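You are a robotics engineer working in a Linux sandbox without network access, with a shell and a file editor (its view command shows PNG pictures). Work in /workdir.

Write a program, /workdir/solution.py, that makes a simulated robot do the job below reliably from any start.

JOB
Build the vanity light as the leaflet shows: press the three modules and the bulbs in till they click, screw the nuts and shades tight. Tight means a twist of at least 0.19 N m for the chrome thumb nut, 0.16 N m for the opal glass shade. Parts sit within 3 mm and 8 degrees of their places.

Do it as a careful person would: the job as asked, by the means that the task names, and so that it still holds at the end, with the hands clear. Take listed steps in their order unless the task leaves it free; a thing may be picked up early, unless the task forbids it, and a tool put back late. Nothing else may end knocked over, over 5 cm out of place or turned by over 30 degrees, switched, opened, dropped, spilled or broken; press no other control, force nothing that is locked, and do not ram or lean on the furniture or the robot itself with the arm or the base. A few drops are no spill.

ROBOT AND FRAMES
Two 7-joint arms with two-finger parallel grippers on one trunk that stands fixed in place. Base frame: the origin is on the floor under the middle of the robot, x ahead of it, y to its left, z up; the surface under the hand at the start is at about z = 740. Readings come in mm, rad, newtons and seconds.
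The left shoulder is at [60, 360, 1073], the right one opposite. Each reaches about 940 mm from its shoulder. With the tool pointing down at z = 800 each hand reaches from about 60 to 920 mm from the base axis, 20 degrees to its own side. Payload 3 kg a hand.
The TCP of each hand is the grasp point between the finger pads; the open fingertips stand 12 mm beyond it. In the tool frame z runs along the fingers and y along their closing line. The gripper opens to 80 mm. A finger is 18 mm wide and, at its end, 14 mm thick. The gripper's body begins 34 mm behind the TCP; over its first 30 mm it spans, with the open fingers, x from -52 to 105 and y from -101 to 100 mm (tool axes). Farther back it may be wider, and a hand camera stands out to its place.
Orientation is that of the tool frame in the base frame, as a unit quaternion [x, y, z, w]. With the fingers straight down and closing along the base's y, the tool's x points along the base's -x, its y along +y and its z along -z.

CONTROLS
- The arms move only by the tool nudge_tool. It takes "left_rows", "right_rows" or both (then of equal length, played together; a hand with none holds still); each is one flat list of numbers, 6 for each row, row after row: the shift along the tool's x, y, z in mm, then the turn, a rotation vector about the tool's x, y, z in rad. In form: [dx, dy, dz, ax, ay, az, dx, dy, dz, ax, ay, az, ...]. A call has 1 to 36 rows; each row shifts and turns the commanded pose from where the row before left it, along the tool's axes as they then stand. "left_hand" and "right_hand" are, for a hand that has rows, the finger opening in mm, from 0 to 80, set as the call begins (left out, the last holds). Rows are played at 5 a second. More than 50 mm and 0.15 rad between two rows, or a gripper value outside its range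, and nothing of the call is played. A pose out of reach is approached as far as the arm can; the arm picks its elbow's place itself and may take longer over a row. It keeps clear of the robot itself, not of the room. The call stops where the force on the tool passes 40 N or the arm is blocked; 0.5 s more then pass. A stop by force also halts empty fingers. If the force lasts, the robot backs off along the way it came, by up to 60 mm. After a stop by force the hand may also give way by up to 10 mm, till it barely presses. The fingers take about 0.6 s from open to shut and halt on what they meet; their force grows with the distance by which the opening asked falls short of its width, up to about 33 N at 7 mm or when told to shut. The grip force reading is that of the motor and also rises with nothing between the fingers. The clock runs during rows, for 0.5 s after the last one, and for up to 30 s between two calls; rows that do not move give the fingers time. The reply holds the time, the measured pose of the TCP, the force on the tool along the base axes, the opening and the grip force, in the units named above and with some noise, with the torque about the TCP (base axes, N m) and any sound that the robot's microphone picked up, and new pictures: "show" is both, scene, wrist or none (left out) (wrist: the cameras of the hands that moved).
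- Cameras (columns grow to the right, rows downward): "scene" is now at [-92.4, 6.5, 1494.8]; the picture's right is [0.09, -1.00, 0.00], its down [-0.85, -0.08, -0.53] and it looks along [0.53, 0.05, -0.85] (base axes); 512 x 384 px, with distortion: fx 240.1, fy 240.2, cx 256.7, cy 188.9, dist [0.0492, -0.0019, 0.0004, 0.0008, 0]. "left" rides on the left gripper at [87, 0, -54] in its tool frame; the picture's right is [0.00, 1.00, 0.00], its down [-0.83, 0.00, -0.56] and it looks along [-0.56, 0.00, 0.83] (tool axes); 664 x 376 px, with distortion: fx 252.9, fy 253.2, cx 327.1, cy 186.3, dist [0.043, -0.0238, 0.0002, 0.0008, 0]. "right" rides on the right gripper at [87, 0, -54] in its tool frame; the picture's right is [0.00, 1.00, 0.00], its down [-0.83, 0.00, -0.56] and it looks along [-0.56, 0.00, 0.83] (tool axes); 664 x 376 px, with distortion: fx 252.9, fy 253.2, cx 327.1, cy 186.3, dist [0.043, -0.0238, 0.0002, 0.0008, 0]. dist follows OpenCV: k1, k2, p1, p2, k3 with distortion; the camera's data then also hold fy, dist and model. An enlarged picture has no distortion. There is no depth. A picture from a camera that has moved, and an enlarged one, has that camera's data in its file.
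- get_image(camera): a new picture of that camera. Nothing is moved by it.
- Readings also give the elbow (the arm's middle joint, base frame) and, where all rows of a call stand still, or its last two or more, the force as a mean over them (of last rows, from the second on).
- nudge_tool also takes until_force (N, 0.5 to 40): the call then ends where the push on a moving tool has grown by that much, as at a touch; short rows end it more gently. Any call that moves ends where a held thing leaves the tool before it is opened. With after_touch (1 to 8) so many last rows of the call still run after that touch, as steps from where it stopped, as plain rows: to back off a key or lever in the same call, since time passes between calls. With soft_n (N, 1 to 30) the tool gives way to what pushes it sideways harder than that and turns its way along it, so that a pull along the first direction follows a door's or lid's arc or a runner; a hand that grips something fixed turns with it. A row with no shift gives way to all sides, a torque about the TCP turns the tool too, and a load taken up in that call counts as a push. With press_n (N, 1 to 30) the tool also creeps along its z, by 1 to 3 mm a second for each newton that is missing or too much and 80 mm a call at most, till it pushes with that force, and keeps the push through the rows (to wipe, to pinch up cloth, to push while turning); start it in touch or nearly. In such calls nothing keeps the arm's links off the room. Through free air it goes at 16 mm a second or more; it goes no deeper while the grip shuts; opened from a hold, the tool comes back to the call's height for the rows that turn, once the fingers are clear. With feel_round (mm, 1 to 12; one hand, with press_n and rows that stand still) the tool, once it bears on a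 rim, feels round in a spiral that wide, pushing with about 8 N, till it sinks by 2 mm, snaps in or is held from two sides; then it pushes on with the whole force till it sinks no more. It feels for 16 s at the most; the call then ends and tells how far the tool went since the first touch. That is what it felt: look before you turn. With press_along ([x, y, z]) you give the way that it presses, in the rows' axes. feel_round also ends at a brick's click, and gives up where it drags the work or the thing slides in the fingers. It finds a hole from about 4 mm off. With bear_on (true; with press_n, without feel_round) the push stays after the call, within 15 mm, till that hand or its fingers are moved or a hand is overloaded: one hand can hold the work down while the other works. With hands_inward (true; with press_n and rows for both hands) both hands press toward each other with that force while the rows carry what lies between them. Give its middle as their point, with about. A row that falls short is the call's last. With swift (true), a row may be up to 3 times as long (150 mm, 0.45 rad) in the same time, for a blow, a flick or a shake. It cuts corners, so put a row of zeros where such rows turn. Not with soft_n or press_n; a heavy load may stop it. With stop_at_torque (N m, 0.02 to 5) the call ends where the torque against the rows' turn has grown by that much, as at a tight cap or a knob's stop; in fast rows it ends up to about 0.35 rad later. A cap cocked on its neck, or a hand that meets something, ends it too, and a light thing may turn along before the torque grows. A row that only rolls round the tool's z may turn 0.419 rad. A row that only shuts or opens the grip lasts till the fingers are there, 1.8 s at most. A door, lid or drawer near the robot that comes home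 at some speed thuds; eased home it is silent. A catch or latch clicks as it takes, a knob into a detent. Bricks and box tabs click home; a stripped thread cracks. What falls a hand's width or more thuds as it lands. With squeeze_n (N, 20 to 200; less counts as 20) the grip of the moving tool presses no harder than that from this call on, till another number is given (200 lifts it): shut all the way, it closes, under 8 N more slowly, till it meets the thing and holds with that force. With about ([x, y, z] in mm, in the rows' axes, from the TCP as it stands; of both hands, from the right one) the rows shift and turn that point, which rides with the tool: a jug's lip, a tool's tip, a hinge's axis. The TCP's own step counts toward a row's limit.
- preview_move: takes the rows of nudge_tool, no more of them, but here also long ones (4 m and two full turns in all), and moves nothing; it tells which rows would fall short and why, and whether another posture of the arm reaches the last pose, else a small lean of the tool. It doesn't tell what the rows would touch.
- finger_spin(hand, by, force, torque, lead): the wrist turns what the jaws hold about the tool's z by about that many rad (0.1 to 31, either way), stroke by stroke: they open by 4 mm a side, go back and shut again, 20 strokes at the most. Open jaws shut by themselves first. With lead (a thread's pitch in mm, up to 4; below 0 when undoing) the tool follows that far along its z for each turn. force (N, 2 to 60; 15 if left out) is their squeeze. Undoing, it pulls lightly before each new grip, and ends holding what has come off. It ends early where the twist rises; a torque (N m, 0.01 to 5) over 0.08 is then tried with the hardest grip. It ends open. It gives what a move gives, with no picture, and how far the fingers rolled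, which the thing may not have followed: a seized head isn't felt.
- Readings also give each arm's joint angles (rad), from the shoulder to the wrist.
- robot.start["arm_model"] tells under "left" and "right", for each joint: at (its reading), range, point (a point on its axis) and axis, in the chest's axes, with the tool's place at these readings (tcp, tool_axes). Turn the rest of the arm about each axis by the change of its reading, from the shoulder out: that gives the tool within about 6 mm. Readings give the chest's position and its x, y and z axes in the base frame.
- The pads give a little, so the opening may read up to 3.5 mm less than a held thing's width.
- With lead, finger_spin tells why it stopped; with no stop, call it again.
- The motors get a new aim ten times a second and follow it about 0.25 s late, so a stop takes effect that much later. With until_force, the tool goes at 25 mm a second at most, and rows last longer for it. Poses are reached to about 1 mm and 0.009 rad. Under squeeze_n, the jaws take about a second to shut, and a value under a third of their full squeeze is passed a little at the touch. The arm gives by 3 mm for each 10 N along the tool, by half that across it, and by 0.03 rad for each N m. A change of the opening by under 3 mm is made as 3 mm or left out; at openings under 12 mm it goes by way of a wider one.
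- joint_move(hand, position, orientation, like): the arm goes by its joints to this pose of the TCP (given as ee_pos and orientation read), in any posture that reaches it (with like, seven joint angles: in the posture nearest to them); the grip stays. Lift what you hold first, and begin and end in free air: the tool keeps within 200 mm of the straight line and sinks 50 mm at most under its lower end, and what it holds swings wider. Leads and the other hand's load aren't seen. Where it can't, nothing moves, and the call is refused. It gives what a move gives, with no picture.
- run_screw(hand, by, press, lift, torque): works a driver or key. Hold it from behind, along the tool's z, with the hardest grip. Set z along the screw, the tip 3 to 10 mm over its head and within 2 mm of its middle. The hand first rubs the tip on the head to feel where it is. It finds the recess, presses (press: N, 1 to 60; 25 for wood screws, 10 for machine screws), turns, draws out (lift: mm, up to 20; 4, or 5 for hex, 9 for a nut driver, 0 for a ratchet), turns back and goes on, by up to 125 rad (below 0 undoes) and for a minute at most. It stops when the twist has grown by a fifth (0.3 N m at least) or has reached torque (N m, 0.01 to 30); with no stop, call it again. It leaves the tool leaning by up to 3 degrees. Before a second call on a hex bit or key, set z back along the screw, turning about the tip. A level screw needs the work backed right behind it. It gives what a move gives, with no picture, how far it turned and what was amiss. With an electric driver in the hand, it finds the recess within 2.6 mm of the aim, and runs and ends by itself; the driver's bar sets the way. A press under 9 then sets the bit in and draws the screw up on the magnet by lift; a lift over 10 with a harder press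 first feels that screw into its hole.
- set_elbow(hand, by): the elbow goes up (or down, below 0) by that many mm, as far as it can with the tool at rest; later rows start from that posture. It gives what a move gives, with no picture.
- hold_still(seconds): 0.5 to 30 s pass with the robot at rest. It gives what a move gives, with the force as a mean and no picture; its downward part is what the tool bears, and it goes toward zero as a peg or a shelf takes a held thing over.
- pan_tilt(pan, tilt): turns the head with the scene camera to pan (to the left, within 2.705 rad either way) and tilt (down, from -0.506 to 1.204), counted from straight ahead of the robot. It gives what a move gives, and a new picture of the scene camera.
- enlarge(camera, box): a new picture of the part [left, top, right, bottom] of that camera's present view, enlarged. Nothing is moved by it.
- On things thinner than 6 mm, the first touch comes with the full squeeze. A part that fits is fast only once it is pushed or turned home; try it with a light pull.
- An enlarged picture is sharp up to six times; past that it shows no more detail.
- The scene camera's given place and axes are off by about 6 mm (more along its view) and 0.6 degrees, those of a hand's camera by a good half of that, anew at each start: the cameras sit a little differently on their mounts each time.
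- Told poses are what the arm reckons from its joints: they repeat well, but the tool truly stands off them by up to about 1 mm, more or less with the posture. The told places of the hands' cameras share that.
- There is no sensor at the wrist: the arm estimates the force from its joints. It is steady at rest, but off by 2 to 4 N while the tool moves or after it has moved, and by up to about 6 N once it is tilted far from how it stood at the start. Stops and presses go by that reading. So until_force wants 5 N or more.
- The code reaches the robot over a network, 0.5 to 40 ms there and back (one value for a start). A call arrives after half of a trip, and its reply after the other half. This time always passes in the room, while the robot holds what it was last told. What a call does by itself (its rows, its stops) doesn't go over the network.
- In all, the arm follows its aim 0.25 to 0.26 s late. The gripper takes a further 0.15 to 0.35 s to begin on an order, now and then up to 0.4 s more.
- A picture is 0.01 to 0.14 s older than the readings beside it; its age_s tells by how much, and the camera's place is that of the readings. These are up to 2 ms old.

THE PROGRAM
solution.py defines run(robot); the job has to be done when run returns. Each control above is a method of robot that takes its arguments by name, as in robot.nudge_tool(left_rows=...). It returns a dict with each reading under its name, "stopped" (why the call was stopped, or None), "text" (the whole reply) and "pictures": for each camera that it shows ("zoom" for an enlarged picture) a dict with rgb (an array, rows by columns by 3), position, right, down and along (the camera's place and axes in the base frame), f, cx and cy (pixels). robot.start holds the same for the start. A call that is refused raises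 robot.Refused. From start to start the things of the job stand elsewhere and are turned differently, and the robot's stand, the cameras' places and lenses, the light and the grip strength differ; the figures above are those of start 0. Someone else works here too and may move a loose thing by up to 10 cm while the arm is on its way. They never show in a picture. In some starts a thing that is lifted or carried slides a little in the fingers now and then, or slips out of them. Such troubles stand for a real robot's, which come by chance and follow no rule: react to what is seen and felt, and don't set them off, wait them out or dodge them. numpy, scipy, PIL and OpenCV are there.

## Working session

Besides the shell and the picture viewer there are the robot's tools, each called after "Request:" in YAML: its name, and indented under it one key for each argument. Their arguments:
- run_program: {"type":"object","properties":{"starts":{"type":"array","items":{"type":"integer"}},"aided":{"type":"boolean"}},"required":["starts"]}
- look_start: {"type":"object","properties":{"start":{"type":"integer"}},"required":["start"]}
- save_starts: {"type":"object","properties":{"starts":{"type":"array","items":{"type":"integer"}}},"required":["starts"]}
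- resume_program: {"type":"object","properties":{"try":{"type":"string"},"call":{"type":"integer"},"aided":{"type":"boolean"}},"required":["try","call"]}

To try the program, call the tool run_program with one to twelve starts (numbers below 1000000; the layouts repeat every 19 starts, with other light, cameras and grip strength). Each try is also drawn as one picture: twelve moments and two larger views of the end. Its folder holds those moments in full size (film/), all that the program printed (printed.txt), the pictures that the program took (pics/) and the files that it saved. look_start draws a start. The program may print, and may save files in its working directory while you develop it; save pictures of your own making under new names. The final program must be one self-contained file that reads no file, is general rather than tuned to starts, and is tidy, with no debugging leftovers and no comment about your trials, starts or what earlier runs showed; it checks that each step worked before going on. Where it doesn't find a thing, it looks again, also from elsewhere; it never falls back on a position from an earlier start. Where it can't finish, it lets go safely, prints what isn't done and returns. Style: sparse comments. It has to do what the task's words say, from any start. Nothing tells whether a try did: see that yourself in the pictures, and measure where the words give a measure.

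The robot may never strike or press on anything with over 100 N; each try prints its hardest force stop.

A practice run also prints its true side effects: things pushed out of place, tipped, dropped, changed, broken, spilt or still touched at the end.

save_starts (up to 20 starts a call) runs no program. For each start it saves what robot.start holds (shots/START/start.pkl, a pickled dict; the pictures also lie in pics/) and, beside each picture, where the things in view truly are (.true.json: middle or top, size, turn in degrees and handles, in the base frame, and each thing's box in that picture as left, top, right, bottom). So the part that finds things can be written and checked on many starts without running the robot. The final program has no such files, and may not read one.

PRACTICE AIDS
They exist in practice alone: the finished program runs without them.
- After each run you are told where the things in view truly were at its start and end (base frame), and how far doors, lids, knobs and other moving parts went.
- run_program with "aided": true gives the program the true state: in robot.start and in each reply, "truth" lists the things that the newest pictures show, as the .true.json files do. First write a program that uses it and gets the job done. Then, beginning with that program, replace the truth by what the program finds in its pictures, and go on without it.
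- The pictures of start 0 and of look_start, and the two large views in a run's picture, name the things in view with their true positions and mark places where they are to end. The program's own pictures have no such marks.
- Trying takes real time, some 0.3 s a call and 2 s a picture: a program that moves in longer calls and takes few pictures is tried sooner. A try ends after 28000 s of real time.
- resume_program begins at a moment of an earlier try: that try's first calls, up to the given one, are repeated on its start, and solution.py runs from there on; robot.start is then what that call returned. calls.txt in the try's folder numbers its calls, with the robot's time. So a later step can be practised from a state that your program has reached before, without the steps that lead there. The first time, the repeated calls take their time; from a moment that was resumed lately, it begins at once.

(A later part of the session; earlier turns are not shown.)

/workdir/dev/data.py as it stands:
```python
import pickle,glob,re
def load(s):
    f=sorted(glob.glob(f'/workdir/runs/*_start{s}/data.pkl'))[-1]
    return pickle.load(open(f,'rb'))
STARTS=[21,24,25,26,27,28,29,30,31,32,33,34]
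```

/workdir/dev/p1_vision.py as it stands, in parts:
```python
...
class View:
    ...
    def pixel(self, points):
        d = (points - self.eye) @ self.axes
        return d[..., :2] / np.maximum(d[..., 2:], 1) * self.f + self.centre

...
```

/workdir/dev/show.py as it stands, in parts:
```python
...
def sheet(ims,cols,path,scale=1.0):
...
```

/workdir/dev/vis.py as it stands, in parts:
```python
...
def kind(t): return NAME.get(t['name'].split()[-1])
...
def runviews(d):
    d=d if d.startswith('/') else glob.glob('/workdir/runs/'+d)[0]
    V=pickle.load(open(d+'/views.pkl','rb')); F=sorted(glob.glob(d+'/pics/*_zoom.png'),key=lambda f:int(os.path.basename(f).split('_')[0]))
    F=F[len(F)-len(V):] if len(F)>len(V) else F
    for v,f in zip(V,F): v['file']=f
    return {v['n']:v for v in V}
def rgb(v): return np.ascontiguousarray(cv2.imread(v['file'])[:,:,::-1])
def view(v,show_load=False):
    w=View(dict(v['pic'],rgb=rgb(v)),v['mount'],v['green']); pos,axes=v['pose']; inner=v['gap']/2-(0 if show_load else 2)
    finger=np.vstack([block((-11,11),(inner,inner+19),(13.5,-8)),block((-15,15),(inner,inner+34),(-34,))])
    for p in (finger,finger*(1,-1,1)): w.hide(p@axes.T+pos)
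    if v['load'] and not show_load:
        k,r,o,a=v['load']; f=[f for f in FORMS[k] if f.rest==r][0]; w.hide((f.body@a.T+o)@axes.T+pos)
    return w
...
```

Request:
run_program:
  starts: [35,36,37,38,39,40,41,42,43,44,45,46]
  aided: true

```text
start 35: the program ran to its end; ended at 1928 s after 921 calls; force stops 0; side effects: none; picture: runs/027_start35/film.png
truly, at the start (base frame, mm): lamp base middle [532.0, -7.0, 768.0], turned -86.0 degrees; chrome cover middle [400.0, 66.0, 755.0], turned -93.0 degrees; black seal ring middle [678.0, 42.0, 753.0], turned -89.0 degrees; black seal ring middle [679.0, -32.0, 753.0], turned -89.0 degrees; black seal ring middle [681.0, -106.0, 753.0], turned -89.0 degrees; black dimmer module middle [644.0, -198.0, 750.0], turned -38.0 degrees; red fuse carrier middle [446.0, -384.0, 748.0], turned 50.0 degrees; blue terminal block middle [662.0, -449.0, 749.0], turned -146.0 degrees; chrome thumb nut middle [748.0, -299.0, 748.0], turned 118.0 degrees; chrome thumb nut middle [601.0, 433.0, 748.0], turned -15.0 degrees; capsule bulb middle [734.0, -239.0, 748.0], turned 173.0 degrees; capsule bulb middle [408.0, -284.0, 748.0], turned -63.0 degrees; capsule bulb middle [498.0, -281.0, 748.0], turned -29.0 degrees; opal glass shade middle [669.0, 244.0, 767.0], turned -151.0 degrees; opal glass shade middle [428.0, 392.0, 767.0], turned 53.0 degrees; opal glass shade middle [550.0, 283.0, 767.0], turned -77.0 degrees
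truly, at the end (base frame, mm): lamp base middle [531.0, -7.0, 768.0], turned -86.0 degrees; chrome cover middle [531.0, -7.0, 761.0], turned -86.0 degrees; black seal ring middle [520.0, 143.0, 780.0], turned -88.0 degrees; black seal ring middle [530.0, -6.0, 780.0], turned -84.0 degrees; black seal ring middle [541.0, -156.0, 780.0], turned -85.0 degrees; black dimmer module middle [528.0, 35.0, 758.0], turned 94.0 degrees; chrome thumb nut middle [536.0, -82.0, 784.0], turned 50.0 degrees; chrome thumb nut middle [525.0, 68.0, 784.0], turned -42.0 degrees; capsule bulb middle [520.0, 143.0, 815.0], turned -87.0 degrees; capsule bulb middle [541.0, -156.0, 815.0], turned -86.0 degrees; opal glass shade middle [531.0, -7.0, 826.0], turned 99.0 degrees; opal glass shade middle [541.0, -156.0, 826.0], turned -162.0 degrees; opal glass shade middle [520.0, 143.0, 826.0], turned -161.0 degrees
the left arm has no way to its goal; trying again
the left arm has no way to its goal; trying again
the left arm has no way to its goal; trying again
the left arm has no way to its goal; trying again
the vanity light is built

start 36: the program ran to its end; ended at 1461 s after 729 calls; force stops 0; side effects: none; picture: runs/027_start36/film.png
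truly, at the start (base frame, mm): lamp base middle [551.0, 49.0, 768.0], turned -94.0 degrees; chrome cover middle [457.0, 56.0, 755.0], turned -89.0 degrees; black seal ring middle [640.0, 103.0, 753.0], turned -90.0 degrees; black seal ring middle [640.0, 29.0, 753.0], turned -90.0 degrees; black seal ring middle [640.0, -45.0, 753.0], turned -90.0 degrees; black dimmer module middle [370.0, -91.0, 750.0], turned 168.0 degrees; red fuse carrier middle [398.0, -289.0, 748.0], turned -52.0 degrees; blue terminal block middle [432.0, -423.0, 749.0], turned -113.0 degrees; chrome thumb nut middle [591.0, -444.0, 748.0], turned 144.0 degrees; chrome thumb nut middle [544.0, 368.0, 748.0], turned 89.0 degrees; capsule bulb middle [703.0, 29.0, 748.0], turned -43.0 degrees; capsule bulb middle [452.0, -221.0, 748.0], turned -148.0 degrees; capsule bulb middle [683.0, -263.0, 748.0], turned -14.0 degrees; opal glass shade middle [470.0, 430.0, 767.0], turned 66.0 degrees; opal glass shade middle [701.0, 247.0, 767.0], turned 91.0 degrees; opal glass shade middle [583.0, 473.0, 767.0], turned 28.0 degrees
truly, at the end (base frame, mm): lamp base middle [549.0, 50.0, 768.0], turned -93.0 degrees; chrome cover middle [548.0, 49.0, 761.0], turned -94.0 degrees; black seal ring middle [539.0, -100.0, 780.0], turned -95.0 degrees; black seal ring middle [639.0, 195.0, 761.0], turned 123.0 degrees; black seal ring middle [479.0, 55.0, 744.0], turned -104.0 degrees; chrome thumb nut middle [553.0, 125.0, 784.0], turned 129.0 degrees; chrome thumb nut middle [544.0, -25.0, 784.0], turned 133.0 degrees; capsule bulb middle [703.0, 29.0, 748.0], turned -43.0 degrees; capsule bulb middle [452.0, -221.0, 748.0], turned -148.0 degrees; capsule bulb middle [683.0, -263.0, 748.0], turned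 -14.0 degrees; opal glass shade middle [470.0, 430.0, 767.0], turned 66.0 degrees; opal glass shade middle [701.0, 247.0, 767.0], turned 91.0 degrees; opal glass shade middle [583.0, 473.0, 767.0], turned 28.0 degrees
the ring does not lie on the cover; trying again
the ring slipped out of the fingers; trying again
the ring does not lie on the cover; trying again
the ring slipped out of the fingers; trying again
the ring slipped out of the fingers; trying again
the sockets are not where they were; trying again
the lamp's base is not in sight; trying again
the sockets are not where they were; trying again
the lamp's base is not in sight; trying again
the sockets are not where they were; trying again
not fitted: ring, ring, bulb, bulb, bulb, shade, shade, shade

start 37: the program ran to its end; ended at 1691 s after 835 calls; force stops 0; side effects: lb seal on the floor; picture: runs/027_start37/film.png
truly, at the start (base frame, mm): lamp base middle [589.0, 113.0, 768.0], turned -88.0 degrees; chrome cover middle [504.0, 85.0, 755.0], turned -90.0 degrees; black seal ring middle [698.0, 108.0, 753.0], turned -96.0 degrees; black seal ring middle [691.0, 35.0, 753.0], turned -96.0 degrees; black seal ring middle [684.0, -39.0, 753.0], turned -96.0 degrees; black dimmer module middle [567.0, -299.0, 750.0], turned -138.0 degrees; red fuse carrier middle [487.0, -288.0, 748.0], turned -126.0 degrees; blue terminal block middle [543.0, -216.0, 749.0], turned 118.0 degrees; chrome thumb nut middle [490.0, -162.0, 748.0], turned -178.0 degrees; chrome thumb nut middle [693.0, 241.0, 748.0], turned 158.0 degrees; capsule bulb middle [687.0, -86.0, 752.0], turned 11.0 degrees; capsule bulb middle [432.0, -3.0, 748.0], turned -75.0 degrees; capsule bulb middle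 [761.0, -104.0, 748.0], turned -112.0 degrees; opal glass shade middle [687.0, 360.0, 767.0], turned -102.0 degrees; opal glass shade middle [495.0, 422.0, 767.0], turned -106.0 degrees; opal glass shade middle [630.0, 483.0, 767.0], turned -162.0 degrees
truly, at the end (base frame, mm): lamp base middle [586.0, 111.0, 768.0], turned -89.0 degrees; chrome cover middle [587.0, 112.0, 761.0], turned -89.0 degrees; black seal ring middle [586.0, 111.0, 780.0], turned -100.0 degrees; black seal ring middle [-56.0, -1213.0, 4.0], turned -154.0 degrees; black seal ring middle [591.0, -39.0, 780.0], turned -177.0 degrees; black dimmer module middle [585.0, 153.0, 758.0], turned -88.0 degrees; red fuse carrier middle [587.0, 69.0, 758.0], turned 91.0 degrees; blue terminal block middle [589.0, 2.0, 757.0], turned -88.0 degrees; chrome thumb nut middle [584.0, 186.0, 784.0], turned 172.0 degrees; chrome thumb nut middle [588.0, 36.0, 784.0], turned -158.0 degrees; capsule bulb middle [659.0, -126.0, 748.0], turned 51.0 degrees; capsule bulb middle [432.0, -3.0, 748.0], turned -75.0 degrees; capsule bulb middle [761.0, -104.0, 748.0], turned -112.0 degrees; opal glass shade middle [687.0, 360.0, 767.0], turned -102.0 degrees; opal glass shade middle [495.0, 422.0, 767.0], turned -106.0 degrees; opal glass shade middle [630.0, 483.0, 767.0], turned -162.0 degrees
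the ring does not lie on the cover; trying again
the ring slipped out of the fingers; trying again
the ring does not lie on the cover; trying again
the ring slipped out of the fingers; trying again
the lamp's base is not in sight; trying again
the ring does not lie on the cover; trying again
the ring slipped out of the fingers; trying again
the lamp's base is not in sight; trying again
no ring is in sight; trying again
no ring is in sight; trying again
the lamp's base is not in sight; trying again
no ring is in sight; trying again
no ring is in sight; trying again
the lamp's base is not in sight; trying again
no ring is in sight; trying again
no ring is in sight; trying again
the lamp's base is not in sight; trying again
not fitted: ring, bulb, bulb, bulb, shade, shade, shade

start 38: the program ran to its end; ended at 1726 s after 973 calls; force stops 1, the hardest at 40 N; side effects: none; picture: runs/027_start38/film.png
truly, at the start (base frame, mm): lamp base middle [560.0, 26.0, 768.0], turned -91.0 degrees; chrome cover middle [426.0, 91.0, 755.0], turned -91.0 degrees; black seal ring middle [641.0, 132.0, 753.0], turned -91.0 degrees; black seal ring middle [640.0, 58.0, 753.0], turned -91.0 degrees; black seal ring middle [638.0, -16.0, 753.0], turned -91.0 degrees; black dimmer module middle [442.0, -165.0, 750.0], turned -95.0 degrees; red fuse carrier middle [394.0, -324.0, 748.0], turned -104.0 degrees; blue terminal block middle [538.0, -276.0, 749.0], turned 62.0 degrees; chrome thumb nut middle [347.0, -54.0, 748.0], turned 173.0 degrees; chrome thumb nut middle [720.0, 184.0, 748.0], turned 110.0 degrees; capsule bulb middle [466.0, -254.0, 748.0], turned -89.0 degrees; capsule bulb middle [670.0, -326.0, 748.0], turned 73.0 degrees;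 capsule bulb middle [665.0, -155.0, 748.0], turned -144.0 degrees; opal glass shade middle [719.0, 265.0, 767.0], turned 107.0 degrees; opal glass shade middle [521.0, 462.0, 767.0], turned 107.0 degrees; opal glass shade middle [531.0, 311.0, 767.0], turned -83.0 degrees
truly, at the end (base frame, mm): lamp base middle [548.0, 35.0, 768.0], turned -90.0 degrees; chrome cover middle [547.0, 34.0, 761.0], turned -90.0 degrees; black seal ring middle [543.0, 40.0, 795.0], turned -118.0 degrees; black seal ring middle [546.0, -114.0, 780.0], turned -60.0 degrees; black seal ring middle [533.0, 45.0, 795.0], turned -83.0 degrees; chrome thumb nut middle [548.0, 110.0, 784.0], turned -171.0 degrees; chrome thumb nut middle [547.0, -40.0, 784.0], turned 177.0 degrees; capsule bulb middle [466.0, -254.0, 748.0], turned -89.0 degrees; capsule bulb middle [670.0, -326.0, 748.0], turned 73.0 degrees; capsule bulb middle [665.0, -155.0, 748.0], turned -144.0 degrees; opal glass shade middle [719.0, 265.0, 767.0], turned 107.0 degrees; opal glass shade middle [521.0, 462.0, 767.0], turned 107.0 degrees; opal glass shade middle [531.0, 311.0, 767.0], turned -83.0 degrees
TEST drop of ('dimmer', 42.0); trying again
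TEST drop of ('nut', 75.0); trying again
the sockets are not where they were; trying again
TEST drop of ('ring', -150.0); trying again
TEST drop of ('ring', 0.0); trying again
the ring slipped out of the fingers; trying again
the fingers did not close on the ring; trying again
the ring slipped out of the fingers; trying again
the fingers did not close on the ring; trying again
the fingers did not close on the ring; trying again
the sockets are not where they were; trying again
the sockets are not where they were; trying again
the ring does not lie on the cover; trying again
no ring is in sight; trying again
not fitted: ring, ring, bulb, bulb, bulb, shade, shade, shade

start 39: the program ran to its end; ended at 1453 s after 678 calls; force stops 0; side effects: none; picture: runs/027_start39/film.png
truly, at the start (base frame, mm): lamp base middle [508.0, -33.0, 768.0], turned -91.0 degrees; chrome cover middle [371.0, -100.0, 755.0], turned -86.0 degrees; black seal ring middle [632.0, 48.0, 753.0], turned -88.0 degrees; black seal ring middle [634.0, -26.0, 753.0], turned -88.0 degrees; black seal ring middle [637.0, -100.0, 753.0], turned -88.0 degrees; black dimmer module middle [712.0, -383.0, 750.0], turned -91.0 degrees; red fuse carrier middle [622.0, -403.0, 748.0], turned 118.0 degrees; blue terminal block middle [470.0, -288.0, 749.0], turned -52.0 degrees; chrome thumb nut middle [349.0, -529.0, 748.0], turned 56.0 degrees; chrome thumb nut middle [447.0, 246.0, 748.0], turned 70.0 degrees; capsule bulb middle [600.0, -305.0, 751.0], turned -34.0 degrees; capsule bulb middle [513.0, -521.0, 748.0], turned -114.0 degrees; capsule bulb middle [440.0, -134.0, 748.0], turned -41.0 degrees; opal glass shade middle [404.0, 345.0, 767.0], turned 53.0 degrees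; opal glass shade middle [616.0, 163.0, 767.0], turned -64.0 degrees; opal glass shade middle [612.0, 293.0, 767.0], turned 163.0 degrees
truly, at the end (base frame, mm): lamp base middle [507.0, -33.0, 768.0], turned -91.0 degrees; chrome cover middle [507.0, -32.0, 761.0], turned -91.0 degrees; black seal ring middle [505.0, -184.0, 780.0], turned -47.0 degrees; black seal ring middle [555.0, -104.0, 762.0], turned -138.0 degrees; black seal ring middle [506.0, -39.0, 794.0], turned -18.0 degrees; black dimmer module middle [508.0, 9.0, 758.0], turned -91.0 degrees; chrome thumb nut middle [508.0, 42.0, 784.0], turned 43.0 degrees; chrome thumb nut middle [506.0, -108.0, 784.0], turned 84.0 degrees; capsule bulb middle [600.0, -305.0, 751.0], turned -34.0 degrees; capsule bulb middle [513.0, -521.0, 748.0], turned -114.0 degrees; capsule bulb middle [440.0, -134.0, 748.0], turned -41.0 degrees; opal glass shade middle [404.0, 345.0, 767.0], turned 53.0 degrees; opal glass shade middle [616.0, 163.0, 767.0], turned -64.0 degrees; opal glass shade middle [612.0, 293.0, 767.0], turned 163.0 degrees; oak seal rest middle [636.0, -30.0, 744.0], turned -89.0 degrees; leaflet middle [807.0, -107.0, 873.0], turned -95.0 degrees
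the fuse has been moved; trying again
the ring does not lie on the cover; trying again
the ring slipped out of the fingers; trying again
the lamp's base is not in sight; trying again
the ring does not lie on the cover; trying again
the ring slipped out of the fingers; trying again
the sockets are not where they were; trying again
the lamp's base is not in sight; trying again
the ring does not lie on the cover; trying again
the ring slipped out of the fingers; trying again
the ring slipped out of the fingers; trying again
not fitted: ring, ring, bulb, bulb, bulb, shade, shade, shade

start 40: the program ran to its end; ended at 1478 s after 680 calls; force stops 0; side effects: lb seal on the floor; lb seal on the floor; picture: runs/027_start40/film.png
truly, at the start (base frame, mm): lamp base middle [656.0, 48.0, 768.0], turned -95.0 degrees; chrome cover middle [534.0, 77.0, 755.0], turned -95.0 degrees; black seal ring middle [760.0, 122.0, 753.0], turned -86.0 degrees; black seal ring middle [765.0, 48.0, 753.0], turned -86.0 degrees; black seal ring middle [770.0, -26.0, 753.0], turned -86.0 degrees; black dimmer module middle [523.0, -197.0, 750.0], turned -179.0 degrees; red fuse carrier middle [496.0, -361.0, 748.0], turned -51.0 degrees; blue terminal block middle [817.0, -277.0, 749.0], turned -111.0 degrees; chrome thumb nut middle [793.0, -168.0, 748.0], turned 68.0 degrees; chrome thumb nut middle [590.0, 355.0, 748.0], turned 157.0 degrees; capsule bulb middle [439.0, -125.0, 748.0], turned -107.0 degrees; capsule bulb middle [588.0, -251.0, 748.0], turned -96.0 degrees; capsule bulb middle [444.0, -180.0, 748.0], turned 54.0 degrees; opal glass shade middle [688.0, 354.0, 767.0], turned -12.0 degrees; opal glass shade middle [507.0, 380.0, 767.0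], turned 153.0 degrees; opal glass shade middle [845.0, 381.0, 767.0], turned -19.0 degrees
truly, at the end (base frame, mm): lamp base middle [655.0, 47.0, 768.0], turned -95.0 degrees; chrome cover middle [655.0, 46.0, 761.0], turned -95.0 degrees; black seal ring middle [-932.0, 729.0, 4.0], turned -156.0 degrees; black seal ring middle [-180.0, -226.0, 4.0], turned -35.0 degrees; black seal ring middle [689.0, -100.0, 758.0], turned -94.0 degrees; black dimmer module middle [658.0, 89.0, 758.0], turned -95.0 degrees; blue terminal block middle [645.0, -61.0, 757.0], turned -94.0 degrees; chrome thumb nut middle [648.0, -28.0, 784.0], turned 43.0 degrees; chrome thumb nut middle [661.0, 122.0, 784.0], turned 159.0 degrees; capsule bulb middle [439.0, -125.0, 748.0], turned -107.0 degrees; capsule bulb middle [588.0, -251.0, 748.0], turned -96.0 degrees; capsule bulb middle [444.0, -180.0, 748.0], turned 54.0 degrees; opal glass shade middle [688.0, 354.0, 767.0], turned -12.0 degrees; opal glass shade middle [507.0, 380.0, 767.0], turned 153.0 degrees; opal glass shade middle [845.0, 381.0, 767.0], turned -19.0 degrees
the ring does not lie on the cover; trying again
the ring slipped out of the fingers; trying again
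the ring does not lie on the cover; trying again
the ring slipped out of the fingers; trying again
the ring does not lie on the cover; trying again
the ring slipped out of the fingers; trying again
the fingers did not close on the ring; trying again
the fingers did not close on the ring; trying again
the fingers did not close on the ring; trying again
no ring is in sight; trying again
not fitted: ring, ring, ring, bulb, bulb, bulb, shade, shade, shade

start 41: the program ran to its end; ended at 1137 s after 528 calls; force stops 0; side effects: none; picture: runs/027_start41/film.png
truly, at the start (base frame, mm): lamp base middle [543.0, 9.0, 768.0], turned -95.0 degrees; chrome cover middle [402.0, -12.0, 755.0], turned -89.0 degrees; black seal ring middle [667.0, 99.0, 753.0], turned -99.0 degrees; black seal ring middle [656.0, 26.0, 753.0], turned -99.0 degrees; black seal ring middle [644.0, -47.0, 753.0], turned -99.0 degrees; black dimmer module middle [673.0, -440.0, 750.0], turned 110.0 degrees; red fuse carrier middle [394.0, -425.0, 748.0], turned 124.0 degrees; blue terminal block middle [517.0, -409.0, 749.0], turned -91.0 degrees; chrome thumb nut middle [672.0, -311.0, 748.0], turned 158.0 degrees; chrome thumb nut middle [685.0, 335.0, 748.0], turned -175.0 degrees; capsule bulb middle [664.0, -223.0, 748.0], turned 14.0 degrees; capsule bulb middle [629.0, -149.0, 748.0], turned -70.0 degrees; capsule bulb middle [515.0, -264.0, 748.0], turned -164.0 degrees; opal glass shade middle [619.0, 433.0, 767.0], turned -169.0 degrees; opal glass shade middle [567.0, 318.0, 767.0], turned 0.0 degrees; opal glass shade middle [772.0, 274.0, 767.0], turned 78.0 degrees
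truly, at the end (base frame, mm): lamp base middle [539.0, 10.0, 768.0], turned -94.0 degrees; chrome cover middle [540.0, 9.0, 761.0], turned -94.0 degrees; black seal ring middle [558.0, 160.0, 795.0], turned -146.0 degrees; black seal ring middle [539.0, 10.0, 780.0], turned -104.0 degrees; black seal ring middle [528.0, -140.0, 780.0], turned -114.0 degrees; chrome thumb nut middle [545.0, 85.0, 784.0], turned 147.0 degrees; chrome thumb nut middle [533.0, -65.0, 784.0], turned -154.0 degrees; capsule bulb middle [664.0, -223.0, 748.0], turned 14.0 degrees; capsule bulb middle [629.0, -149.0, 748.0], turned -70.0 degrees; capsule bulb middle [515.0, -264.0, 748.0], turned -164.0 degrees; opal glass shade middle [619.0, 433.0, 767.0], turned -169.0 degrees; opal glass shade middle [567.0, 318.0, 767.0], turned 0.0 degrees; opal glass shade middle [772.0, 274.0, 767.0], turned 78.0 degrees
the ring does not lie on the cover; trying again
the ring slipped out of the fingers; trying again
the ring slipped out of the fingers; trying again
the ring slipped out of the fingers; trying again
the ring slipped out of the fingers; trying again
the ring slipped out of the fingers; trying again
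the ring slipped out of the fingers; trying again
the fingers did not close on the ring; trying again
the ring slipped out of the fingers; trying again
the ring slipped out of the fingers; trying again
not fitted: ring, bulb, bulb, bulb, shade, shade, shade

start 42: the program ran to its end; ended at 1074 s after 486 calls; force stops 0; side effects: none; picture: runs/027_start42/film.png
truly, at the start (base frame, mm): lamp base middle [551.0, -102.0, 768.0], turned -92.0 degrees; chrome cover middle [411.0, -63.0, 755.0], turned 77.0 degrees; black seal ring middle [682.0, -25.0, 753.0], turned -103.0 degrees; black seal ring middle [666.0, -97.0, 753.0], turned -103.0 degrees; black seal ring middle [650.0, -169.0, 753.0], turned -103.0 degrees; black dimmer module middle [676.0, -398.0, 750.0], turned -119.0 degrees; red fuse carrier middle [463.0, -543.0, 748.0], turned 64.0 degrees; blue terminal block middle [394.0, -515.0, 749.0], turned 66.0 degrees; chrome thumb nut middle [410.0, -326.0, 748.0], turned -61.0 degrees; chrome thumb nut middle [669.0, 86.0, 748.0], turned 120.0 degrees; capsule bulb middle [607.0, -582.0, 748.0], turned -106.0 degrees; capsule bulb middle [648.0, -308.0, 748.0], turned -122.0 degrees; capsule bulb middle [416.0, -398.0, 748.0], turned 89.0 degrees; opal glass shade middle [811.0, 143.0, 767.0], turned -50.0 degrees; opal glass shade middle [726.0, 294.0, 767.0], turned 134.0 degrees; opal glass shade middle [495.0, 262.0, 767.0], turned 106.0 degrees
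truly, at the end (base frame, mm): lamp base middle [552.0, -101.0, 768.0], turned -91.0 degrees; chrome cover middle [551.0, -101.0, 761.0], turned 89.0 degrees; black seal ring middle [682.0, -24.0, 753.0], turned -103.0 degrees; black seal ring middle [666.0, -96.0, 753.0], turned -103.0 degrees; black seal ring middle [541.0, -251.0, 795.0], turned -157.0 degrees; black dimmer module middle [552.0, -59.0, 758.0], turned -91.0 degrees; chrome thumb nut middle [553.0, -26.0, 784.0], turned -41.0 degrees; chrome thumb nut middle [550.0, -176.0, 784.0], turned 114.0 degrees; capsule bulb middle [607.0, -582.0, 748.0], turned -106.0 degrees; capsule bulb middle [648.0, -308.0, 748.0], turned -122.0 degrees; capsule bulb middle [416.0, -398.0, 748.0], turned 89.0 degrees; opal glass shade middle [811.0, 143.0, 767.0], turned -50.0 degrees; opal glass shade middle [726.0, 294.0, 767.0], turned 134.0 degrees; opal glass shade middle [495.0, 262.0, 767.0], turned 106.0 degrees
the ring does not lie on the cover; trying again
the ring slipped out of the fingers; trying again
the ring slipped out of the fingers; trying again
the ring slipped out of the fingers; trying again
the ring slipped out of the fingers; trying again
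the ring slipped out of the fingers; trying again
the ring slipped out of the fingers; trying again
the ring slipped out of the fingers; trying again
the ring slipped out of the fingers; trying again
the ring slipped out of the fingers; trying again
not fitted: ring, ring, ring, bulb, bulb, bulb, shade, shade, shade

start 43: the program ran to its end; ended at 1003 s after 445 calls; force stops 0; side effects: none; picture: runs/027_start43/film.png
truly, at the start (base frame, mm): lamp base middle [528.0, 10.0, 768.0], turned -92.0 degrees; chrome cover middle [440.0, 0.0, 755.0], turned -90.0 degrees; black seal ring middle [702.0, 87.0, 753.0], turned -92.0 degrees; black seal ring middle [699.0, 13.0, 753.0], turned -92.0 degrees; black seal ring middle [697.0, -61.0, 753.0], turned -92.0 degrees; black dimmer module middle [447.0, -349.0, 750.0], turned -111.0 degrees; red fuse carrier middle [383.0, -132.0, 748.0], turned 95.0 degrees; blue terminal block middle [641.0, -144.0, 749.0], turned 83.0 degrees; chrome thumb nut middle [513.0, -363.0, 748.0], turned -149.0 degrees; chrome thumb nut middle [383.0, -5.0, 748.0], turned -179.0 degrees; capsule bulb middle [532.0, -414.0, 748.0], turned 0.0 degrees; capsule bulb middle [673.0, -377.0, 748.0], turned 122.0 degrees; capsule bulb middle [667.0, -227.0, 748.0], turned 26.0 degrees; opal glass shade middle [401.0, 328.0, 767.0], turned -84.0 degrees; opal glass shade middle [652.0, 206.0, 767.0], turned -164.0 degrees; opal glass shade middle [580.0, 423.0, 767.0], turned 36.0 degrees
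truly, at the end (base frame, mm): lamp base middle [527.0, 10.0, 768.0], turned -93.0 degrees; chrome cover middle [527.0, 11.0, 761.0], turned -93.0 degrees; black seal ring middle [702.0, 87.0, 753.0], turned -92.0 degrees; black seal ring middle [699.0, 13.0, 753.0], turned -92.0 degrees; black seal ring middle [697.0, -61.0, 753.0], turned -92.0 degrees; red fuse carrier middle [525.0, -32.0, 758.0], turned 87.0 degrees; blue terminal block middle [522.0, -98.0, 757.0], turned 87.0 degrees; chrome thumb nut middle [524.0, -65.0, 784.0], turned -118.0 degrees; chrome thumb nut middle [530.0, 85.0, 784.0], turned 163.0 degrees; capsule bulb middle [532.0, -414.0, 748.0], turned 0.0 degrees; capsule bulb middle [673.0, -377.0, 748.0], turned 122.0 degrees; capsule bulb middle [667.0, -227.0, 748.0], turned 26.0 degrees; opal glass shade middle [401.0, 328.0, 767.0], turned -84.0 degrees; opal glass shade middle [652.0, 206.0, 767.0], turned -164.0 degrees; opal glass shade middle [580.0, 423.0, 767.0], turned 36.0 degrees; oak seal rest middle [699.0, 13.0, 744.0], turned -92.0 degrees
the fuse has been moved; trying again
TEST drop of ('nut', -75.0); trying again
the left arm has no way to its goal; trying again
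the left arm has no way to its goal; trying again
the left arm has no way to its goal; trying again
the left arm has no way to its goal; trying again
the left arm has no way to its goal; trying again
the left arm has no way to its goal; trying again
the left arm has no way to its goal; trying again
the left arm has no way to its goal; trying again
the left arm has no way to its goal; trying again
the left arm has no way to its goal; trying again
not fitted: ring, ring, ring, bulb, bulb, bulb, shade, shade, shade

start 44: the program ran to its end; ended at 1818 s after 927 calls; force stops 0; side effects: none; picture: runs/027_start44/film.png
truly, at the start (base frame, mm): lamp base middle [525.0, -45.0, 768.0], turned -90.0 degrees; chrome cover middle [374.0, -81.0, 755.0], turned -88.0 degrees; black seal ring middle [609.0, -11.0, 753.0], turned -91.0 degrees; black seal ring middle [607.0, -85.0, 753.0], turned -91.0 degrees; black seal ring middle [605.0, -159.0, 753.0], turned -91.0 degrees; black dimmer module middle [429.0, -398.0, 750.0], turned -16.0 degrees; red fuse carrier middle [632.0, -406.0, 748.0], turned 55.0 degrees; blue terminal block middle [439.0, -325.0, 749.0], turned 37.0 degrees; chrome thumb nut middle [559.0, -524.0, 748.0], turned -62.0 degrees; chrome thumb nut middle [309.0, 42.0, 748.0], turned -100.0 degrees; capsule bulb middle [492.0, -352.0, 748.0], turned -85.0 degrees; capsule bulb middle [458.0, -163.0, 748.0], turned -92.0 degrees; capsule bulb middle [347.0, -452.0, 748.0], turned 66.0 degrees; opal glass shade middle [686.0, 211.0, 767.0], turned -46.0 degrees; opal glass shade middle [713.0, 311.0, 767.0], turned 178.0 degrees; opal glass shade middle [533.0, 369.0, 767.0], turned 38.0 degrees
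truly, at the end (base frame, mm): lamp base middle [523.0, -56.0, 768.0], turned -91.0 degrees; chrome cover middle [524.0, -56.0, 761.0], turned -91.0 degrees; black seal ring middle [663.0, -58.0, 744.0], turned -106.0 degrees; black seal ring middle [523.0, -76.0, 794.0], turned -34.0 degrees; black seal ring middle [523.0, -65.0, 795.0], turned 75.0 degrees; chrome thumb nut middle [524.0, 19.0, 784.0], turned -85.0 degrees; chrome thumb nut middle [522.0, -131.0, 784.0], turned -113.0 degrees; capsule bulb middle [492.0, -352.0, 748.0], turned -85.0 degrees; capsule bulb middle [458.0, -163.0, 748.0], turned -92.0 degrees; capsule bulb middle [347.0, -452.0, 748.0], turned 66.0 degrees; opal glass shade middle [686.0, 211.0, 767.0], turned -46.0 degrees; opal glass shade middle [713.0, 311.0, 767.0], turned 178.0 degrees; opal glass shade middle [533.0, 369.0, 767.0], turned 38.0 degrees
the fuse has been moved; trying again
the ring does not lie on the cover; trying again
the ring slipped out of the fingers; trying again
the ring does not lie on the cover; trying again
the ring slipped out of the fingers; trying again
there is no room to grip the ring; trying again
the sockets are not where they were; trying again
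the lamp's base is not in sight; trying again
the fingers did not close on the ring; trying again
the ring does not lie on the cover; trying again
the ring slipped out of the fingers; trying again
the ring slipped out of the fingers; trying again
the fingers did not close on the ring; trying again
the fingers did not close on the ring; trying again
the fingers did not close on the ring; trying again
the sockets are not where they were; trying again
the lamp's base is not in sight; trying again
the ring slipped out of the fingers; trying again
the lamp's base is not in sight; trying again
not fitted: ring, ring, bulb, bulb, bulb, shade, shade, shade

start 45: the program ran to its end; ended at 1244 s after 587 calls; force stops 0; side effects: none; picture: runs/027_start45/film.png
truly, at the start (base frame, mm): lamp base middle [455.0, 50.0, 768.0], turned -90.0 degrees; chrome cover middle [314.0, 33.0, 755.0], turned 74.0 degrees; black seal ring middle [549.0, 101.0, 753.0], turned -89.0 degrees; black seal ring middle [550.0, 27.0, 753.0], turned -89.0 degrees; black seal ring middle [552.0, -47.0, 753.0], turned -89.0 degrees; black dimmer module middle [401.0, -373.0, 750.0], turned -166.0 degrees; red fuse carrier middle [405.0, -213.0, 748.0], turned -28.0 degrees; blue terminal block middle [301.0, -355.0, 749.0], turned -50.0 degrees; chrome thumb nut middle [446.0, -449.0, 748.0], turned -155.0 degrees; chrome thumb nut middle [745.0, 304.0, 748.0], turned 159.0 degrees; capsule bulb middle [463.0, -275.0, 751.0], turned -151.0 degrees; capsule bulb middle [242.0, -298.0, 748.0], turned -64.0 degrees; capsule bulb middle [365.0, -270.0, 748.0], turned -136.0 degrees; opal glass shade middle [489.0, 361.0, 767.0], turned 91.0 degrees; opal glass shade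 middle [280.0, 300.0, 767.0], turned 178.0 degrees; opal glass shade middle [388.0, 443.0, 767.0], turned 141.0 degrees
truly, at the end (base frame, mm): lamp base middle [450.0, 49.0, 768.0], turned -91.0 degrees; chrome cover middle [450.0, 48.0, 761.0], turned 89.0 degrees; black seal ring middle [332.0, -471.0, 744.0], turned 101.0 degrees; black seal ring middle [455.0, -101.0, 795.0], turned -123.0 degrees; black seal ring middle [534.0, -48.0, 753.0], turned -107.0 degrees; chrome thumb nut middle [452.0, 124.0, 784.0], turned -172.0 degrees; chrome thumb nut middle [449.0, -26.0, 784.0], turned -153.0 degrees; capsule bulb middle [463.0, -275.0, 751.0], turned -151.0 degrees; capsule bulb middle [242.0, -298.0, 748.0], turned -64.0 degrees; capsule bulb middle [365.0, -270.0, 748.0], turned -136.0 degrees; opal glass shade middle [489.0, 361.0, 767.0], turned 91.0 degrees; opal glass shade middle [280.0, 300.0, 767.0], turned 178.0 degrees; opal glass shade middle [388.0, 443.0, 767.0], turned 141.0 degrees
the ring does not lie on the cover; trying again
the ring slipped out of the fingers; trying again
the ring does not lie on the cover; trying again
the ring slipped out of the fingers; trying again
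the ring slipped out of the fingers; trying again
the ring slipped out of the fingers; trying again
the ring slipped out of the fingers; trying again
the ring slipped out of the fingers; trying again
the ring slipped out of the fingers; trying again
the ring slipped out of the fingers; trying again
not fitted: ring, ring, ring, bulb, bulb, bulb, shade, shade, shade

start 46: the program ran to its end; ended at 1797 s after 877 calls; force stops 0; side effects: none; picture: runs/027_start46/film.png
truly, at the start (base frame, mm): lamp base middle [616.0, 66.0, 768.0], turned -91.0 degrees; chrome cover middle [511.0, 88.0, 755.0], turned -91.0 degrees; black seal ring middle [702.0, 124.0, 753.0], turned -90.0 degrees; black seal ring middle [702.0, 50.0, 753.0], turned -90.0 degrees; black seal ring middle [702.0, -24.0, 753.0], turned -90.0 degrees; black dimmer module middle [453.0, -203.0, 750.0], turned 78.0 degrees; red fuse carrier middle [483.0, -279.0, 748.0], turned 168.0 degrees; blue terminal block middle [440.0, -131.0, 749.0], turned 179.0 degrees; chrome thumb nut middle [508.0, -229.0, 748.0], turned -120.0 degrees; chrome thumb nut middle [547.0, 502.0, 748.0], turned 105.0 degrees; capsule bulb middle [743.0, -128.0, 748.0], turned -6.0 degrees; capsule bulb middle [571.0, -206.0, 748.0], turned 19.0 degrees; capsule bulb middle [618.0, -400.0, 748.0], turned 156.0 degrees; opal glass shade middle [745.0, 214.0, 767.0], turned 61.0 degrees; opal glass shade middle [670.0, 381.0, 767.0], turned 138.0 degrees; opal glass shade middle [493.0, 404.0, 767.0], turned 109.0 degrees
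truly, at the end (base frame, mm): lamp base middle [614.0, 66.0, 768.0], turned -92.0 degrees; chrome cover middle [613.0, 65.0, 761.0], turned -92.0 degrees; black seal ring middle [609.0, -84.0, 780.0], turned -141.0 degrees; black seal ring middle [613.0, 66.0, 780.0], turned -120.0 degrees; black seal ring middle [618.0, 216.0, 780.0], turned -91.0 degrees; black dimmer module middle [615.0, 108.0, 758.0], turned 88.0 degrees; red fuse carrier middle [612.0, 24.0, 758.0], turned 88.0 degrees; blue terminal block middle [610.0, -43.0, 757.0], turned 89.0 degrees; chrome thumb nut middle [611.0, -9.0, 784.0], turned -138.0 degrees; chrome thumb nut middle [616.0, 141.0, 784.0], turned 178.0 degrees; capsule bulb middle [614.0, 66.0, 815.0], turned -92.0 degrees; capsule bulb middle [609.0, -84.0, 815.0], turned -92.0 degrees; capsule bulb middle [619.0, 216.0, 815.0], turned -92.0 degrees; opal glass shade middle [745.0, 214.0, 767.0], turned 61.0 degrees; opal glass shade middle [609.0, -84.0, 826.0], turned 131.0 degrees; opal glass shade middle [614.0, 66.0, 826.0], turned 123.0 degrees
there is no room to grip the shade; trying again
there is no room to grip the shade; trying again
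there is no room to grip the shade; trying again
there is no room to grip the shade; trying again
there is no room to grip the shade; trying again
there is no room to grip the shade; trying again
there is no room to grip the shade; trying again
there is no room to grip the shade; trying again
there is no room to grip the shade; trying again
there is no room to grip the shade; trying again
there is no room to grip the shade; trying again
not fitted: shade
```

```bash
cd /workdir/dev && ./L 027_start42 fit_ring | head -24; n=$(grep "fit_ring" ../runs/027_start42/log.txt | head -1 | sed 's/\[\([0-9]*\).*/\1/'); W=150 ./D 027_start42 $((n+12)) $((n+46)) | sed 's/ q \[[^]]*\]//'
```

```text
[359 t853] ===== fit_ring(-150.0,) cpu 41
[366 t866] sight right ring flat [ 649.6 -167.5  753. ] yaw -0.7 sc 0.97 err [-0.4  1.5  0. ] 0.0
[366 t866] plan right [ 649.6 -167.5  759. ] y59 t0 open 60.0 room 6 ease 80 -> None
[371 t871] lamp [549.4 -99.7] 87.84 true ([549.0, -101.0, 768.0], -92.0)
[378 t882] picked ring gap 35.2 3.2 offset [-0.1  0.   6.1]
[385 t891]   inhand ring err [-0.3  0.4  1.4] tilt 4 yaw 15.3 
[385 t891] touch right ring off [ 0.5 -0.  18.6] dyaw -0.13 yaw -2
[390 t899] probe 20.5
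[390 t899] PRINT the ring does not lie on the cover; trying again
[394 t903] stray ring flat [ 544.5 -248.7  780. ] yaw 0.0 sc 0.77 err [  0.5  -1.7 -15. ] 0.0 | true [([-147.0, -0.0, 52.0], 34)]
[400 t916] PRINT the ring slipped out of the fingers; trying again
[404 t922] stray ring flat [ 540.7 -251.6  780. ] yaw 0.0 sc 0.76 err [  1.7  -1.6 -15. ] 0.0 | true [([-151.0, 5.0, 52.0], 37)]
[410 t935] PRINT the ring slipped out of the fingers; trying again
[414 t941] stray ring flat [ 543.  -251.5  780. ] yaw 0.0 sc 0.78 err [  2.   -1.5 -15. ] 0.0 | true [([-151.0, 3.0, 52.0], 43)]
[420 t954] PRINT the ring slipped out of the fingers; trying again
[424 t960] stray ring flat [ 541.7 -252.3  780. ] yaw 0.0 sc 0.80 err [  1.7  -1.3 -15. ] 0.0 | true [([-152.0, 4.0, 52.0], 50)]
[430 t973] PRINT the ring slipped out of the fingers; trying again
[434 t979] stray ring flat [ 539.8 -251.8  780. ] yaw 0.0 sc 0.79 err [  0.8  -1.8 -15. ] 0.0 | true [([-151.0, 5.0, 52.0], 48)]
[440 t992] PRINT the ring slipped out of the fingers; trying again
[444 t998] stray ring flat [ 544.4 -253.   780. ] yaw 0.0 sc 0.78 err [  3.4  -2.  -15. ] 0.0 | true [([-152.0, 3.0, 52.0], 48)]
[450 t1011] PRINT the ring slipped out of the fingers; trying again
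[454 t1016] stray ring flat [ 543.9 -253.4  780. ] yaw 0.0 sc 0.77 err [  2.9  -1.4 -15. ] 0.0 | true [([-153.0, 3.0, 52.0], 49)]
[460 t1029] PRINT the ring slipped out of the fingers; trying again
[464 t1035] stray ring flat [ 542.6 -253.4  780. ] yaw 0.0 sc 0.74 err [  2.6  -1.4 -15. ] 0.0 | true [([-153.0, 4.0, 52.0], 48)]
[371 t871] lamp [549.4 -99.7] 87.84 true ([549.0, -101.0, 768.0], -92.0)
[372 t874]   . r joint_ [649.5, -167.0, 922.8] F [0.1, 0.9, 1.1] g 80.0 0.2   
[373 t876]   . r [650.6, -167.5, 790.0] F [-1.5, -0.9, 0.2] g 60.0 0.1 {'right_hand': 60.0}  
[375 t877]   . r [650.2, -168.2, 766.7] F [-1.5, 1.5, 1.0] g 60.0 0.1 {'until_force': 7.0}  
[376 t879]   . r [649.8, -167.7, 759.1] F [-0.4, 0.6, 0.8] g 60.0 0.2 {'until_force': 7.0}  
[377 t880]   . r [649.8, -167.7, 759.2] F [-0.5, 0.7, 1.0] g 35.2 2.4 {'right_hand': 35.5}  
[378 t882]   . r [650.0, -167.8, 783.8] F [-0.9, -0.8, -1.6] g 35.2 3.2   
[378 t882] picked ring gap 35.2 3.2 offset [-0.1  0.   6.1]
[379 t883]   . r [649.3, -167.8, 846.9] F [-2.3, 0.6, 0.0] g 35.2 2.8   
[380 t885]   . r joint_ [543.5, -249.8, 847.2] F [-0.3, 1.4, 2.8] g 35.2 2.0   
[381 t886]   . r [544.0, -249.6, 820.9] F [-2.4, 1.1, -0.1] g 35.2 3.2   
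[382 t887]   . r [544.1, -249.4, 818.4] F [-2.0, 0.8, 0.5] g 35.2 2.7 {'until_force': 7.0}  
[383 t888]   . r [543.3, -249.2, 814.0] F [-2.7, 0.2, -0.4] g 35.2 2.9 {'until_force': 7.0}  
[384 t890]   . r [544.2, -249.4, 811.3] F [-2.6, -0.1, -0.2] g 35.2 2.8 {'until_force': 7.0}  
[385 t891]   . r [544.2, -249.6, 804.7] F [-1.4, 1.6, 0.3] g 35.2 3.0 {'until_force': 7.0} TOUCH 
[385 t891]   inhand ring err [-0.3  0.4  1.4] tilt 4 yaw 15.3 
[385 t891] touch right ring off [ 0.5 -0.  18.6] dyaw -0.13 yaw -2
[386 t893]   . r [544.2, -249.5, 804.7] F [-0.4, 1.0, 0.5] g 49.4 0.1 {'right_hand': 49.2}  
[387 t894]   . r [543.4, -249.6, 844.7] F [0.3, 0.5, 0.0] g 49.4 0.1   
[388 t896]   . r [543.5, -249.6, 844.6] F [0.4, 0.5, -0.1] g 33.3 0.0 {'right_hand': 33.0}  
[389 t898]   . r [543.5, -249.1, 816.5] F [-2.3, -0.2, 0.5] g 33.4 1.0 {'until_force': 7.0} TOUCH 
[390 t899]   . r [543.5, -249.7, 852.3] F [-0.5, -0.1, 0.2] g 33.3 0.0   
[390 t899] probe 20.5
[390 t899] PRINT the ring does not lie on the cover; trying again
[391 t900]   . r [543.9, -249.6, 922.0] F [-2.0, 0.0, 0.5] g 33.3 0.0   
[392 t901]   . r joint_ [579.3, -191.6, 929.7] F [-1.3, -0.8, 1.8] g 33.3 0.1   
[393 t903]   . r [579.8, -191.9, 930.1] F [-2.5, -1.0, 1.2] g 79.6 0.1 {'right_hand': 80.0}  
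[394 t903] stray ring flat [ 544.5 -248.7  780. ] yaw 0.0 sc 0.77 err [  0.5  -1.7 -15. ] 0.0 | true [([-147.0, -0.0, 52.0], 34)]
[395 t906]   . r joint_ [544.0, -249.4, 922.3] F [-0.6, 0.5, -0.3] g 79.6 0.1   
[396 t908]   . r [543.8, -249.8, 828.6] F [-1.1, -1.2, 1.3] g 73.6 0.1 {'right_hand': 74.0}  
[397 t911]   . r [543.8, -250.4, 790.8] F [-0.8, -0.1, 1.4] g 73.6 0.1 {'until_force': 7.0}  
[398 t913]   . r [544.0, -250.3, 791.3] F [0.0, 0.4, 0.4] g 42.1 32.4 {'right_hand': 35.5}  
[399 t915]   . r [543.9, -250.1, 796.8] F [-1.1, 0.0, -0.1] g 42.1 32.8   
[400 t916]   . r [543.2, -250.0, 820.2] F [-1.7, -0.1, -0.7] g 33.6 4.8  e held thing left the tool 
[400 t916] PRINT the ring slipped out of the fingers; trying again
[401 t918]   . r [543.1, -249.9, 923.0] F [-3.0, 0.5, 0.0] g 36.6 0.0   
[402 t921]   . r joint_ [579.7, -192.1, 930.2] F [-1.4, -1.1, -0.2] g 36.6 0.0   
[403 t922]   . r [579.2, -190.8, 929.9] F [-0.8, -0.7, -0.1] g 80.0 0.0 {'right_hand': 80.0}  
[404 t922] stray ring flat [ 540.7 -251.6  780. ] yaw 0.0 sc 0.76 err [  1.7  -1.6 -15. ] 0.0 | true [([-151.0, 5.0, 52.0], 37)]
[405 t926]   . r joint_ [543.9, -249.2, 921.9] F [-1.2, -1.2, -0.1] g 80.0 0.1   
```

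```bash
cd /workdir/dev && grep -h "touch.*ring\|picked ring" /workdir/runs/027_start*/log.txt | cut -c1-100 | awk '/picked/{g=$6" "$7} /touch/{print g, $7,$8,$9,$10}' | tr '\n' ';'; echo; echo OLD; for r in 02[1-6] 01[5-9]; do grep -h "touch.*ring\|picked ring\|probe" /workdir/runs/${r}_start*/log.txt | cut -c1-100 | tr -d '[]' | awk '/picked/{g=$6} /touch/{t=g" "$9; f=1} /probe/&&f{print t, $4; f=0}' | tr '\n' ';'; echo; done
```

```text
34.1 3.9 [ 0.2 0.6 21.5];36.3 2.6 [ 0.2 0.3 20.9];35.0 3.6 [ 0.1 0.2 21.9];35.2 3.8 [ 0.4 -0.7 21.5];34.4 3.8 [-0.1 -0.1 21.3] dyaw;35.0 3.4 [-0. 0.2 21.2] dyaw;36.5 2.6 [ 0.3 -0.7 15.5];35.0 3.2 [ 0.4 -0.4 21.3];36.5 2.7 [ 0.5 -0. 21.2];36.5 2.6 [-0.2 -0.7 15.5] dyaw;36.5 1.9 [ 0.3 -0. 21.7];35.5 3.1 [ 0.4 -0.5 21.4];35.6 2.7 [ 0.8 -0.6 33.1];35.9 2.9 [ 0. -0.1 21.5];34.6 3.7 [ 0.2 -0.5 21.2];34.8 4.1 [-0.2 -0.2 18.7] dyaw;34.6 3.3 [-0.6 -0.4 19.7] dyaw;34.4 4.1 [-0.3 0. 21. ];34.2 3.8 [ 0.6 0.5 17.1];35.4 3.2 [ 0.8 -0. 20.3];34.4 3.6 [-0.1 -0.1 21.2] dyaw;36.1 2.7 [ 0.7 -0.6 15.8];34.9 3.3 [ 0.2 -0.2 21.2];35.2 3.2 [ 0.5 -0. 18.6];34.3 3.6 [ 0.1 -0.3 21.3];34.3 4.4 [-0.2 -0.2 21.3] dyaw;34.5 3.5 [-0.3 0.2 20.7] dyaw;34.5 3.5 [-0. -0.2 16.6] dyaw;33.8 4.2 [-0.3 0.1 20.7] dyaw;34.0 4.2 [ 0.3 -0.5 19.5];34.3 3.2 [-0.1 -0.4 21.3] dyaw;35.5 3.8 [ 0. -0. 21.2];35.1 3.7 [-0.3 -0.2 21.2] dyaw;
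OLD
41.9 10.9 0.4;41.2 10.8 0.2;41.9 1. 0.5;40.2 2.7 -0.2;41.3 0.1 0.2;41.7 0.7 0.1;41.2 -1.8 -8.0;41.6 8.1 0.8;39.4 21.5 0.3;39.7 -1.5 0.3;40.0 0. 0.2;39.8 -0. -0.2;38.9 0.7 0.0;39.8 0.3 0.1;40.0 8.5 0.2;39.4 7.6 0.9;39.4 4.3 1.1;37.9 13.1 0.2;39.4 9.6 0.3;39.6 0.1 0.2;38.1 5.7 -0.3;39.6 -1.3 -0.5;37.7 9.1 -0.6;39.4 -0.5 0.4;39.6 -0.2 0.4;39.6 0.3 -0.2;39.5 0.4 0.1;39.6 1. 0.4;39.6 20.8 0.5;40.2 3.4 0.3;39.9 2.5 0.0;39.9 1.4 0.3;38.8 -0.5 0.0;39.5 -0.6 -0.2;39.5 3.6 0.3;40.0 11.3 0.2;37.7 7.5 0.0;38.4 2.1 0.2;38.9 0.4 -0.1;39.6 21.3 0.2;39.4 -1.1 0.5;39.8 2.2 0.4;39.8 2.6 0.3;37.8 20.1 0.5;39.8 -0.3 -0.1;38.6 2.7 0.2;39.8 10.8 0.1;38.4 8.9 8.1;39.6 19.3 16.8;39.6 2.6 0.4;40.0 13.4 -0.3;39.6 2.3 0.1;
40.9 10.7 0.5;41.5 1. 0.3;41.2 1.3 0.6;41.3 1.5 0.0;41.3 -1. 0.2;41.7 0.1 0.0;
```

```bash
cd /workdir/dev && cat > /tmp/v.py <<'E'
import sys; sys.path.insert(0,'/workdir/dev')
from vis import *
ims=[]
for run,ns in (('027_start42',(371,394,404,464)),('027_start41',None),('027_start45',None)):
    V=runviews(run)
    ns=ns or [n for n,v in V.items() if v['tag'] and v['tag'][-1]=='clear_lamp'][-4:]
    for n in ns:
        n=max(m for m in V if m<=n); v=V[n]; w=view(v); img=rgb(v)
        r=[t for t in v['truth'] if kind(t)=='ring' and t['centre'][2]>785]
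        p=np.array(r[0]['centre']) if r else np.array([543.,-250,790])
        u=w.pixel(p).astype(int); c=img[max(u[1]-50,0):u[1]+50,max(u[0]-60,0):u[0]+60]
        ims.append(cv2.resize(c,(360,300),interpolation=cv2.INTER_CUBIC))
sheet(ims,4,'/tmp/a.png',1)
E
python3 /tmp/v.py; grep -h -A1 "picked ring" ../runs/027_start*/log.txt | grep -c picked; for d in ../runs/027_start*; do grep -v "  \. " $d/log.txt | grep -A1 "picked ring" | grep "inhand\|PRINT" | cut -c1-90 | sed 's/.*inhand ring err//' | tr '\n' ';'; echo; done
```

```text
38
 [-1.2 -1.  -0.5] tilt 0 yaw -89.9 ; [-1.3 -1.1  0.1] tilt 1 yaw 90.0 ; [ 1.1 -0.1 -0.9] tilt 1 yaw 87.6 ;
 [ 0.1 -0.3 -0.5] tilt 0 yaw 88.6 ; [-0.9 -0.1 -0.3] tilt 0 yaw 89.7 ; [-1.8  0.2 -0.2] tilt 0 yaw 87.9 ;
 [ 0.5 -0.1  4.5] tilt 10 yaw 29.4 SLID; [-0.7 -0.3 -0.3] tilt 0 yaw 62.5 ; [-0.8  0.  -0.2] tilt 0 yaw 0.5 ; [-0.2  0.3  5.5] tilt 5 yaw 23.7 SLID; [ 0.7  0.1 -0.7] tilt 179 yaw 75.1 ;
[480 t1019] PRINT TEST drop of ('ring', -150.0); trying again; [ 0.4  0.1 -0.4] tilt 0 yaw -63.4 ;[570 t1155] PRINT TEST drop of ('ring', 0.0); trying again; [-1.9 -0.7  0.9] tilt 3 yaw -70.3 ;
 [-0.4 -0.3 -0.5] tilt 0 yaw -45.1 ; [ 0.5 -0.  -0.2] tilt 0 yaw 59.1 ; [-0.2  0.   3.3] tilt 0 yaw 82.9 SLID; [-0.1  0.2  2.3] tilt 179 yaw -14.9 SLID;
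 [1.6 0.1 0. ] tilt 0 yaw -30.8 ; [ 0.3 -0.3  2.9] tilt 6 yaw -44.8 SLID; [-1.9 -0.4  1.7] tilt 3 yaw 23.8 ;
 [ 1.2  0.1 -0.2] tilt 0 yaw 71.6 ; [ 0.6 -0.6  3.2] tilt 10 yaw 75.0 SLID; [ 0.4 -0.9 -0.2] tilt 0 yaw 81.0 ;
 [-0.3  0.4  1.4] tilt 4 yaw 15.3 ;

 [-0.7  0.1 -0.3] tilt 0 yaw -67.2 ; [ 0.2  0.3 -0.3] tilt 0 yaw 86.1 ; [-2.   0.3  0.3] tilt 0 yaw -87.8 ; [-1.   0.3  5.4] tilt 2 yaw 76.2 SLID;[802 t1627] PRINT the ring slipped out of the fingers; trying again;
 [ 0.4 -0.   0.3] tilt 0 yaw 57.0 ; [ 2.2 -0.2  1.5] tilt 0 yaw 40.0 ;
 [ 0.4 -1.2 -0.3] tilt 0 yaw 45.3 ; [ 2.1 -1.  -0.2] tilt 0 yaw 61.7 ; [ 0.8 -1.1 -0.2] tilt 0 yaw 88.6 ;
```

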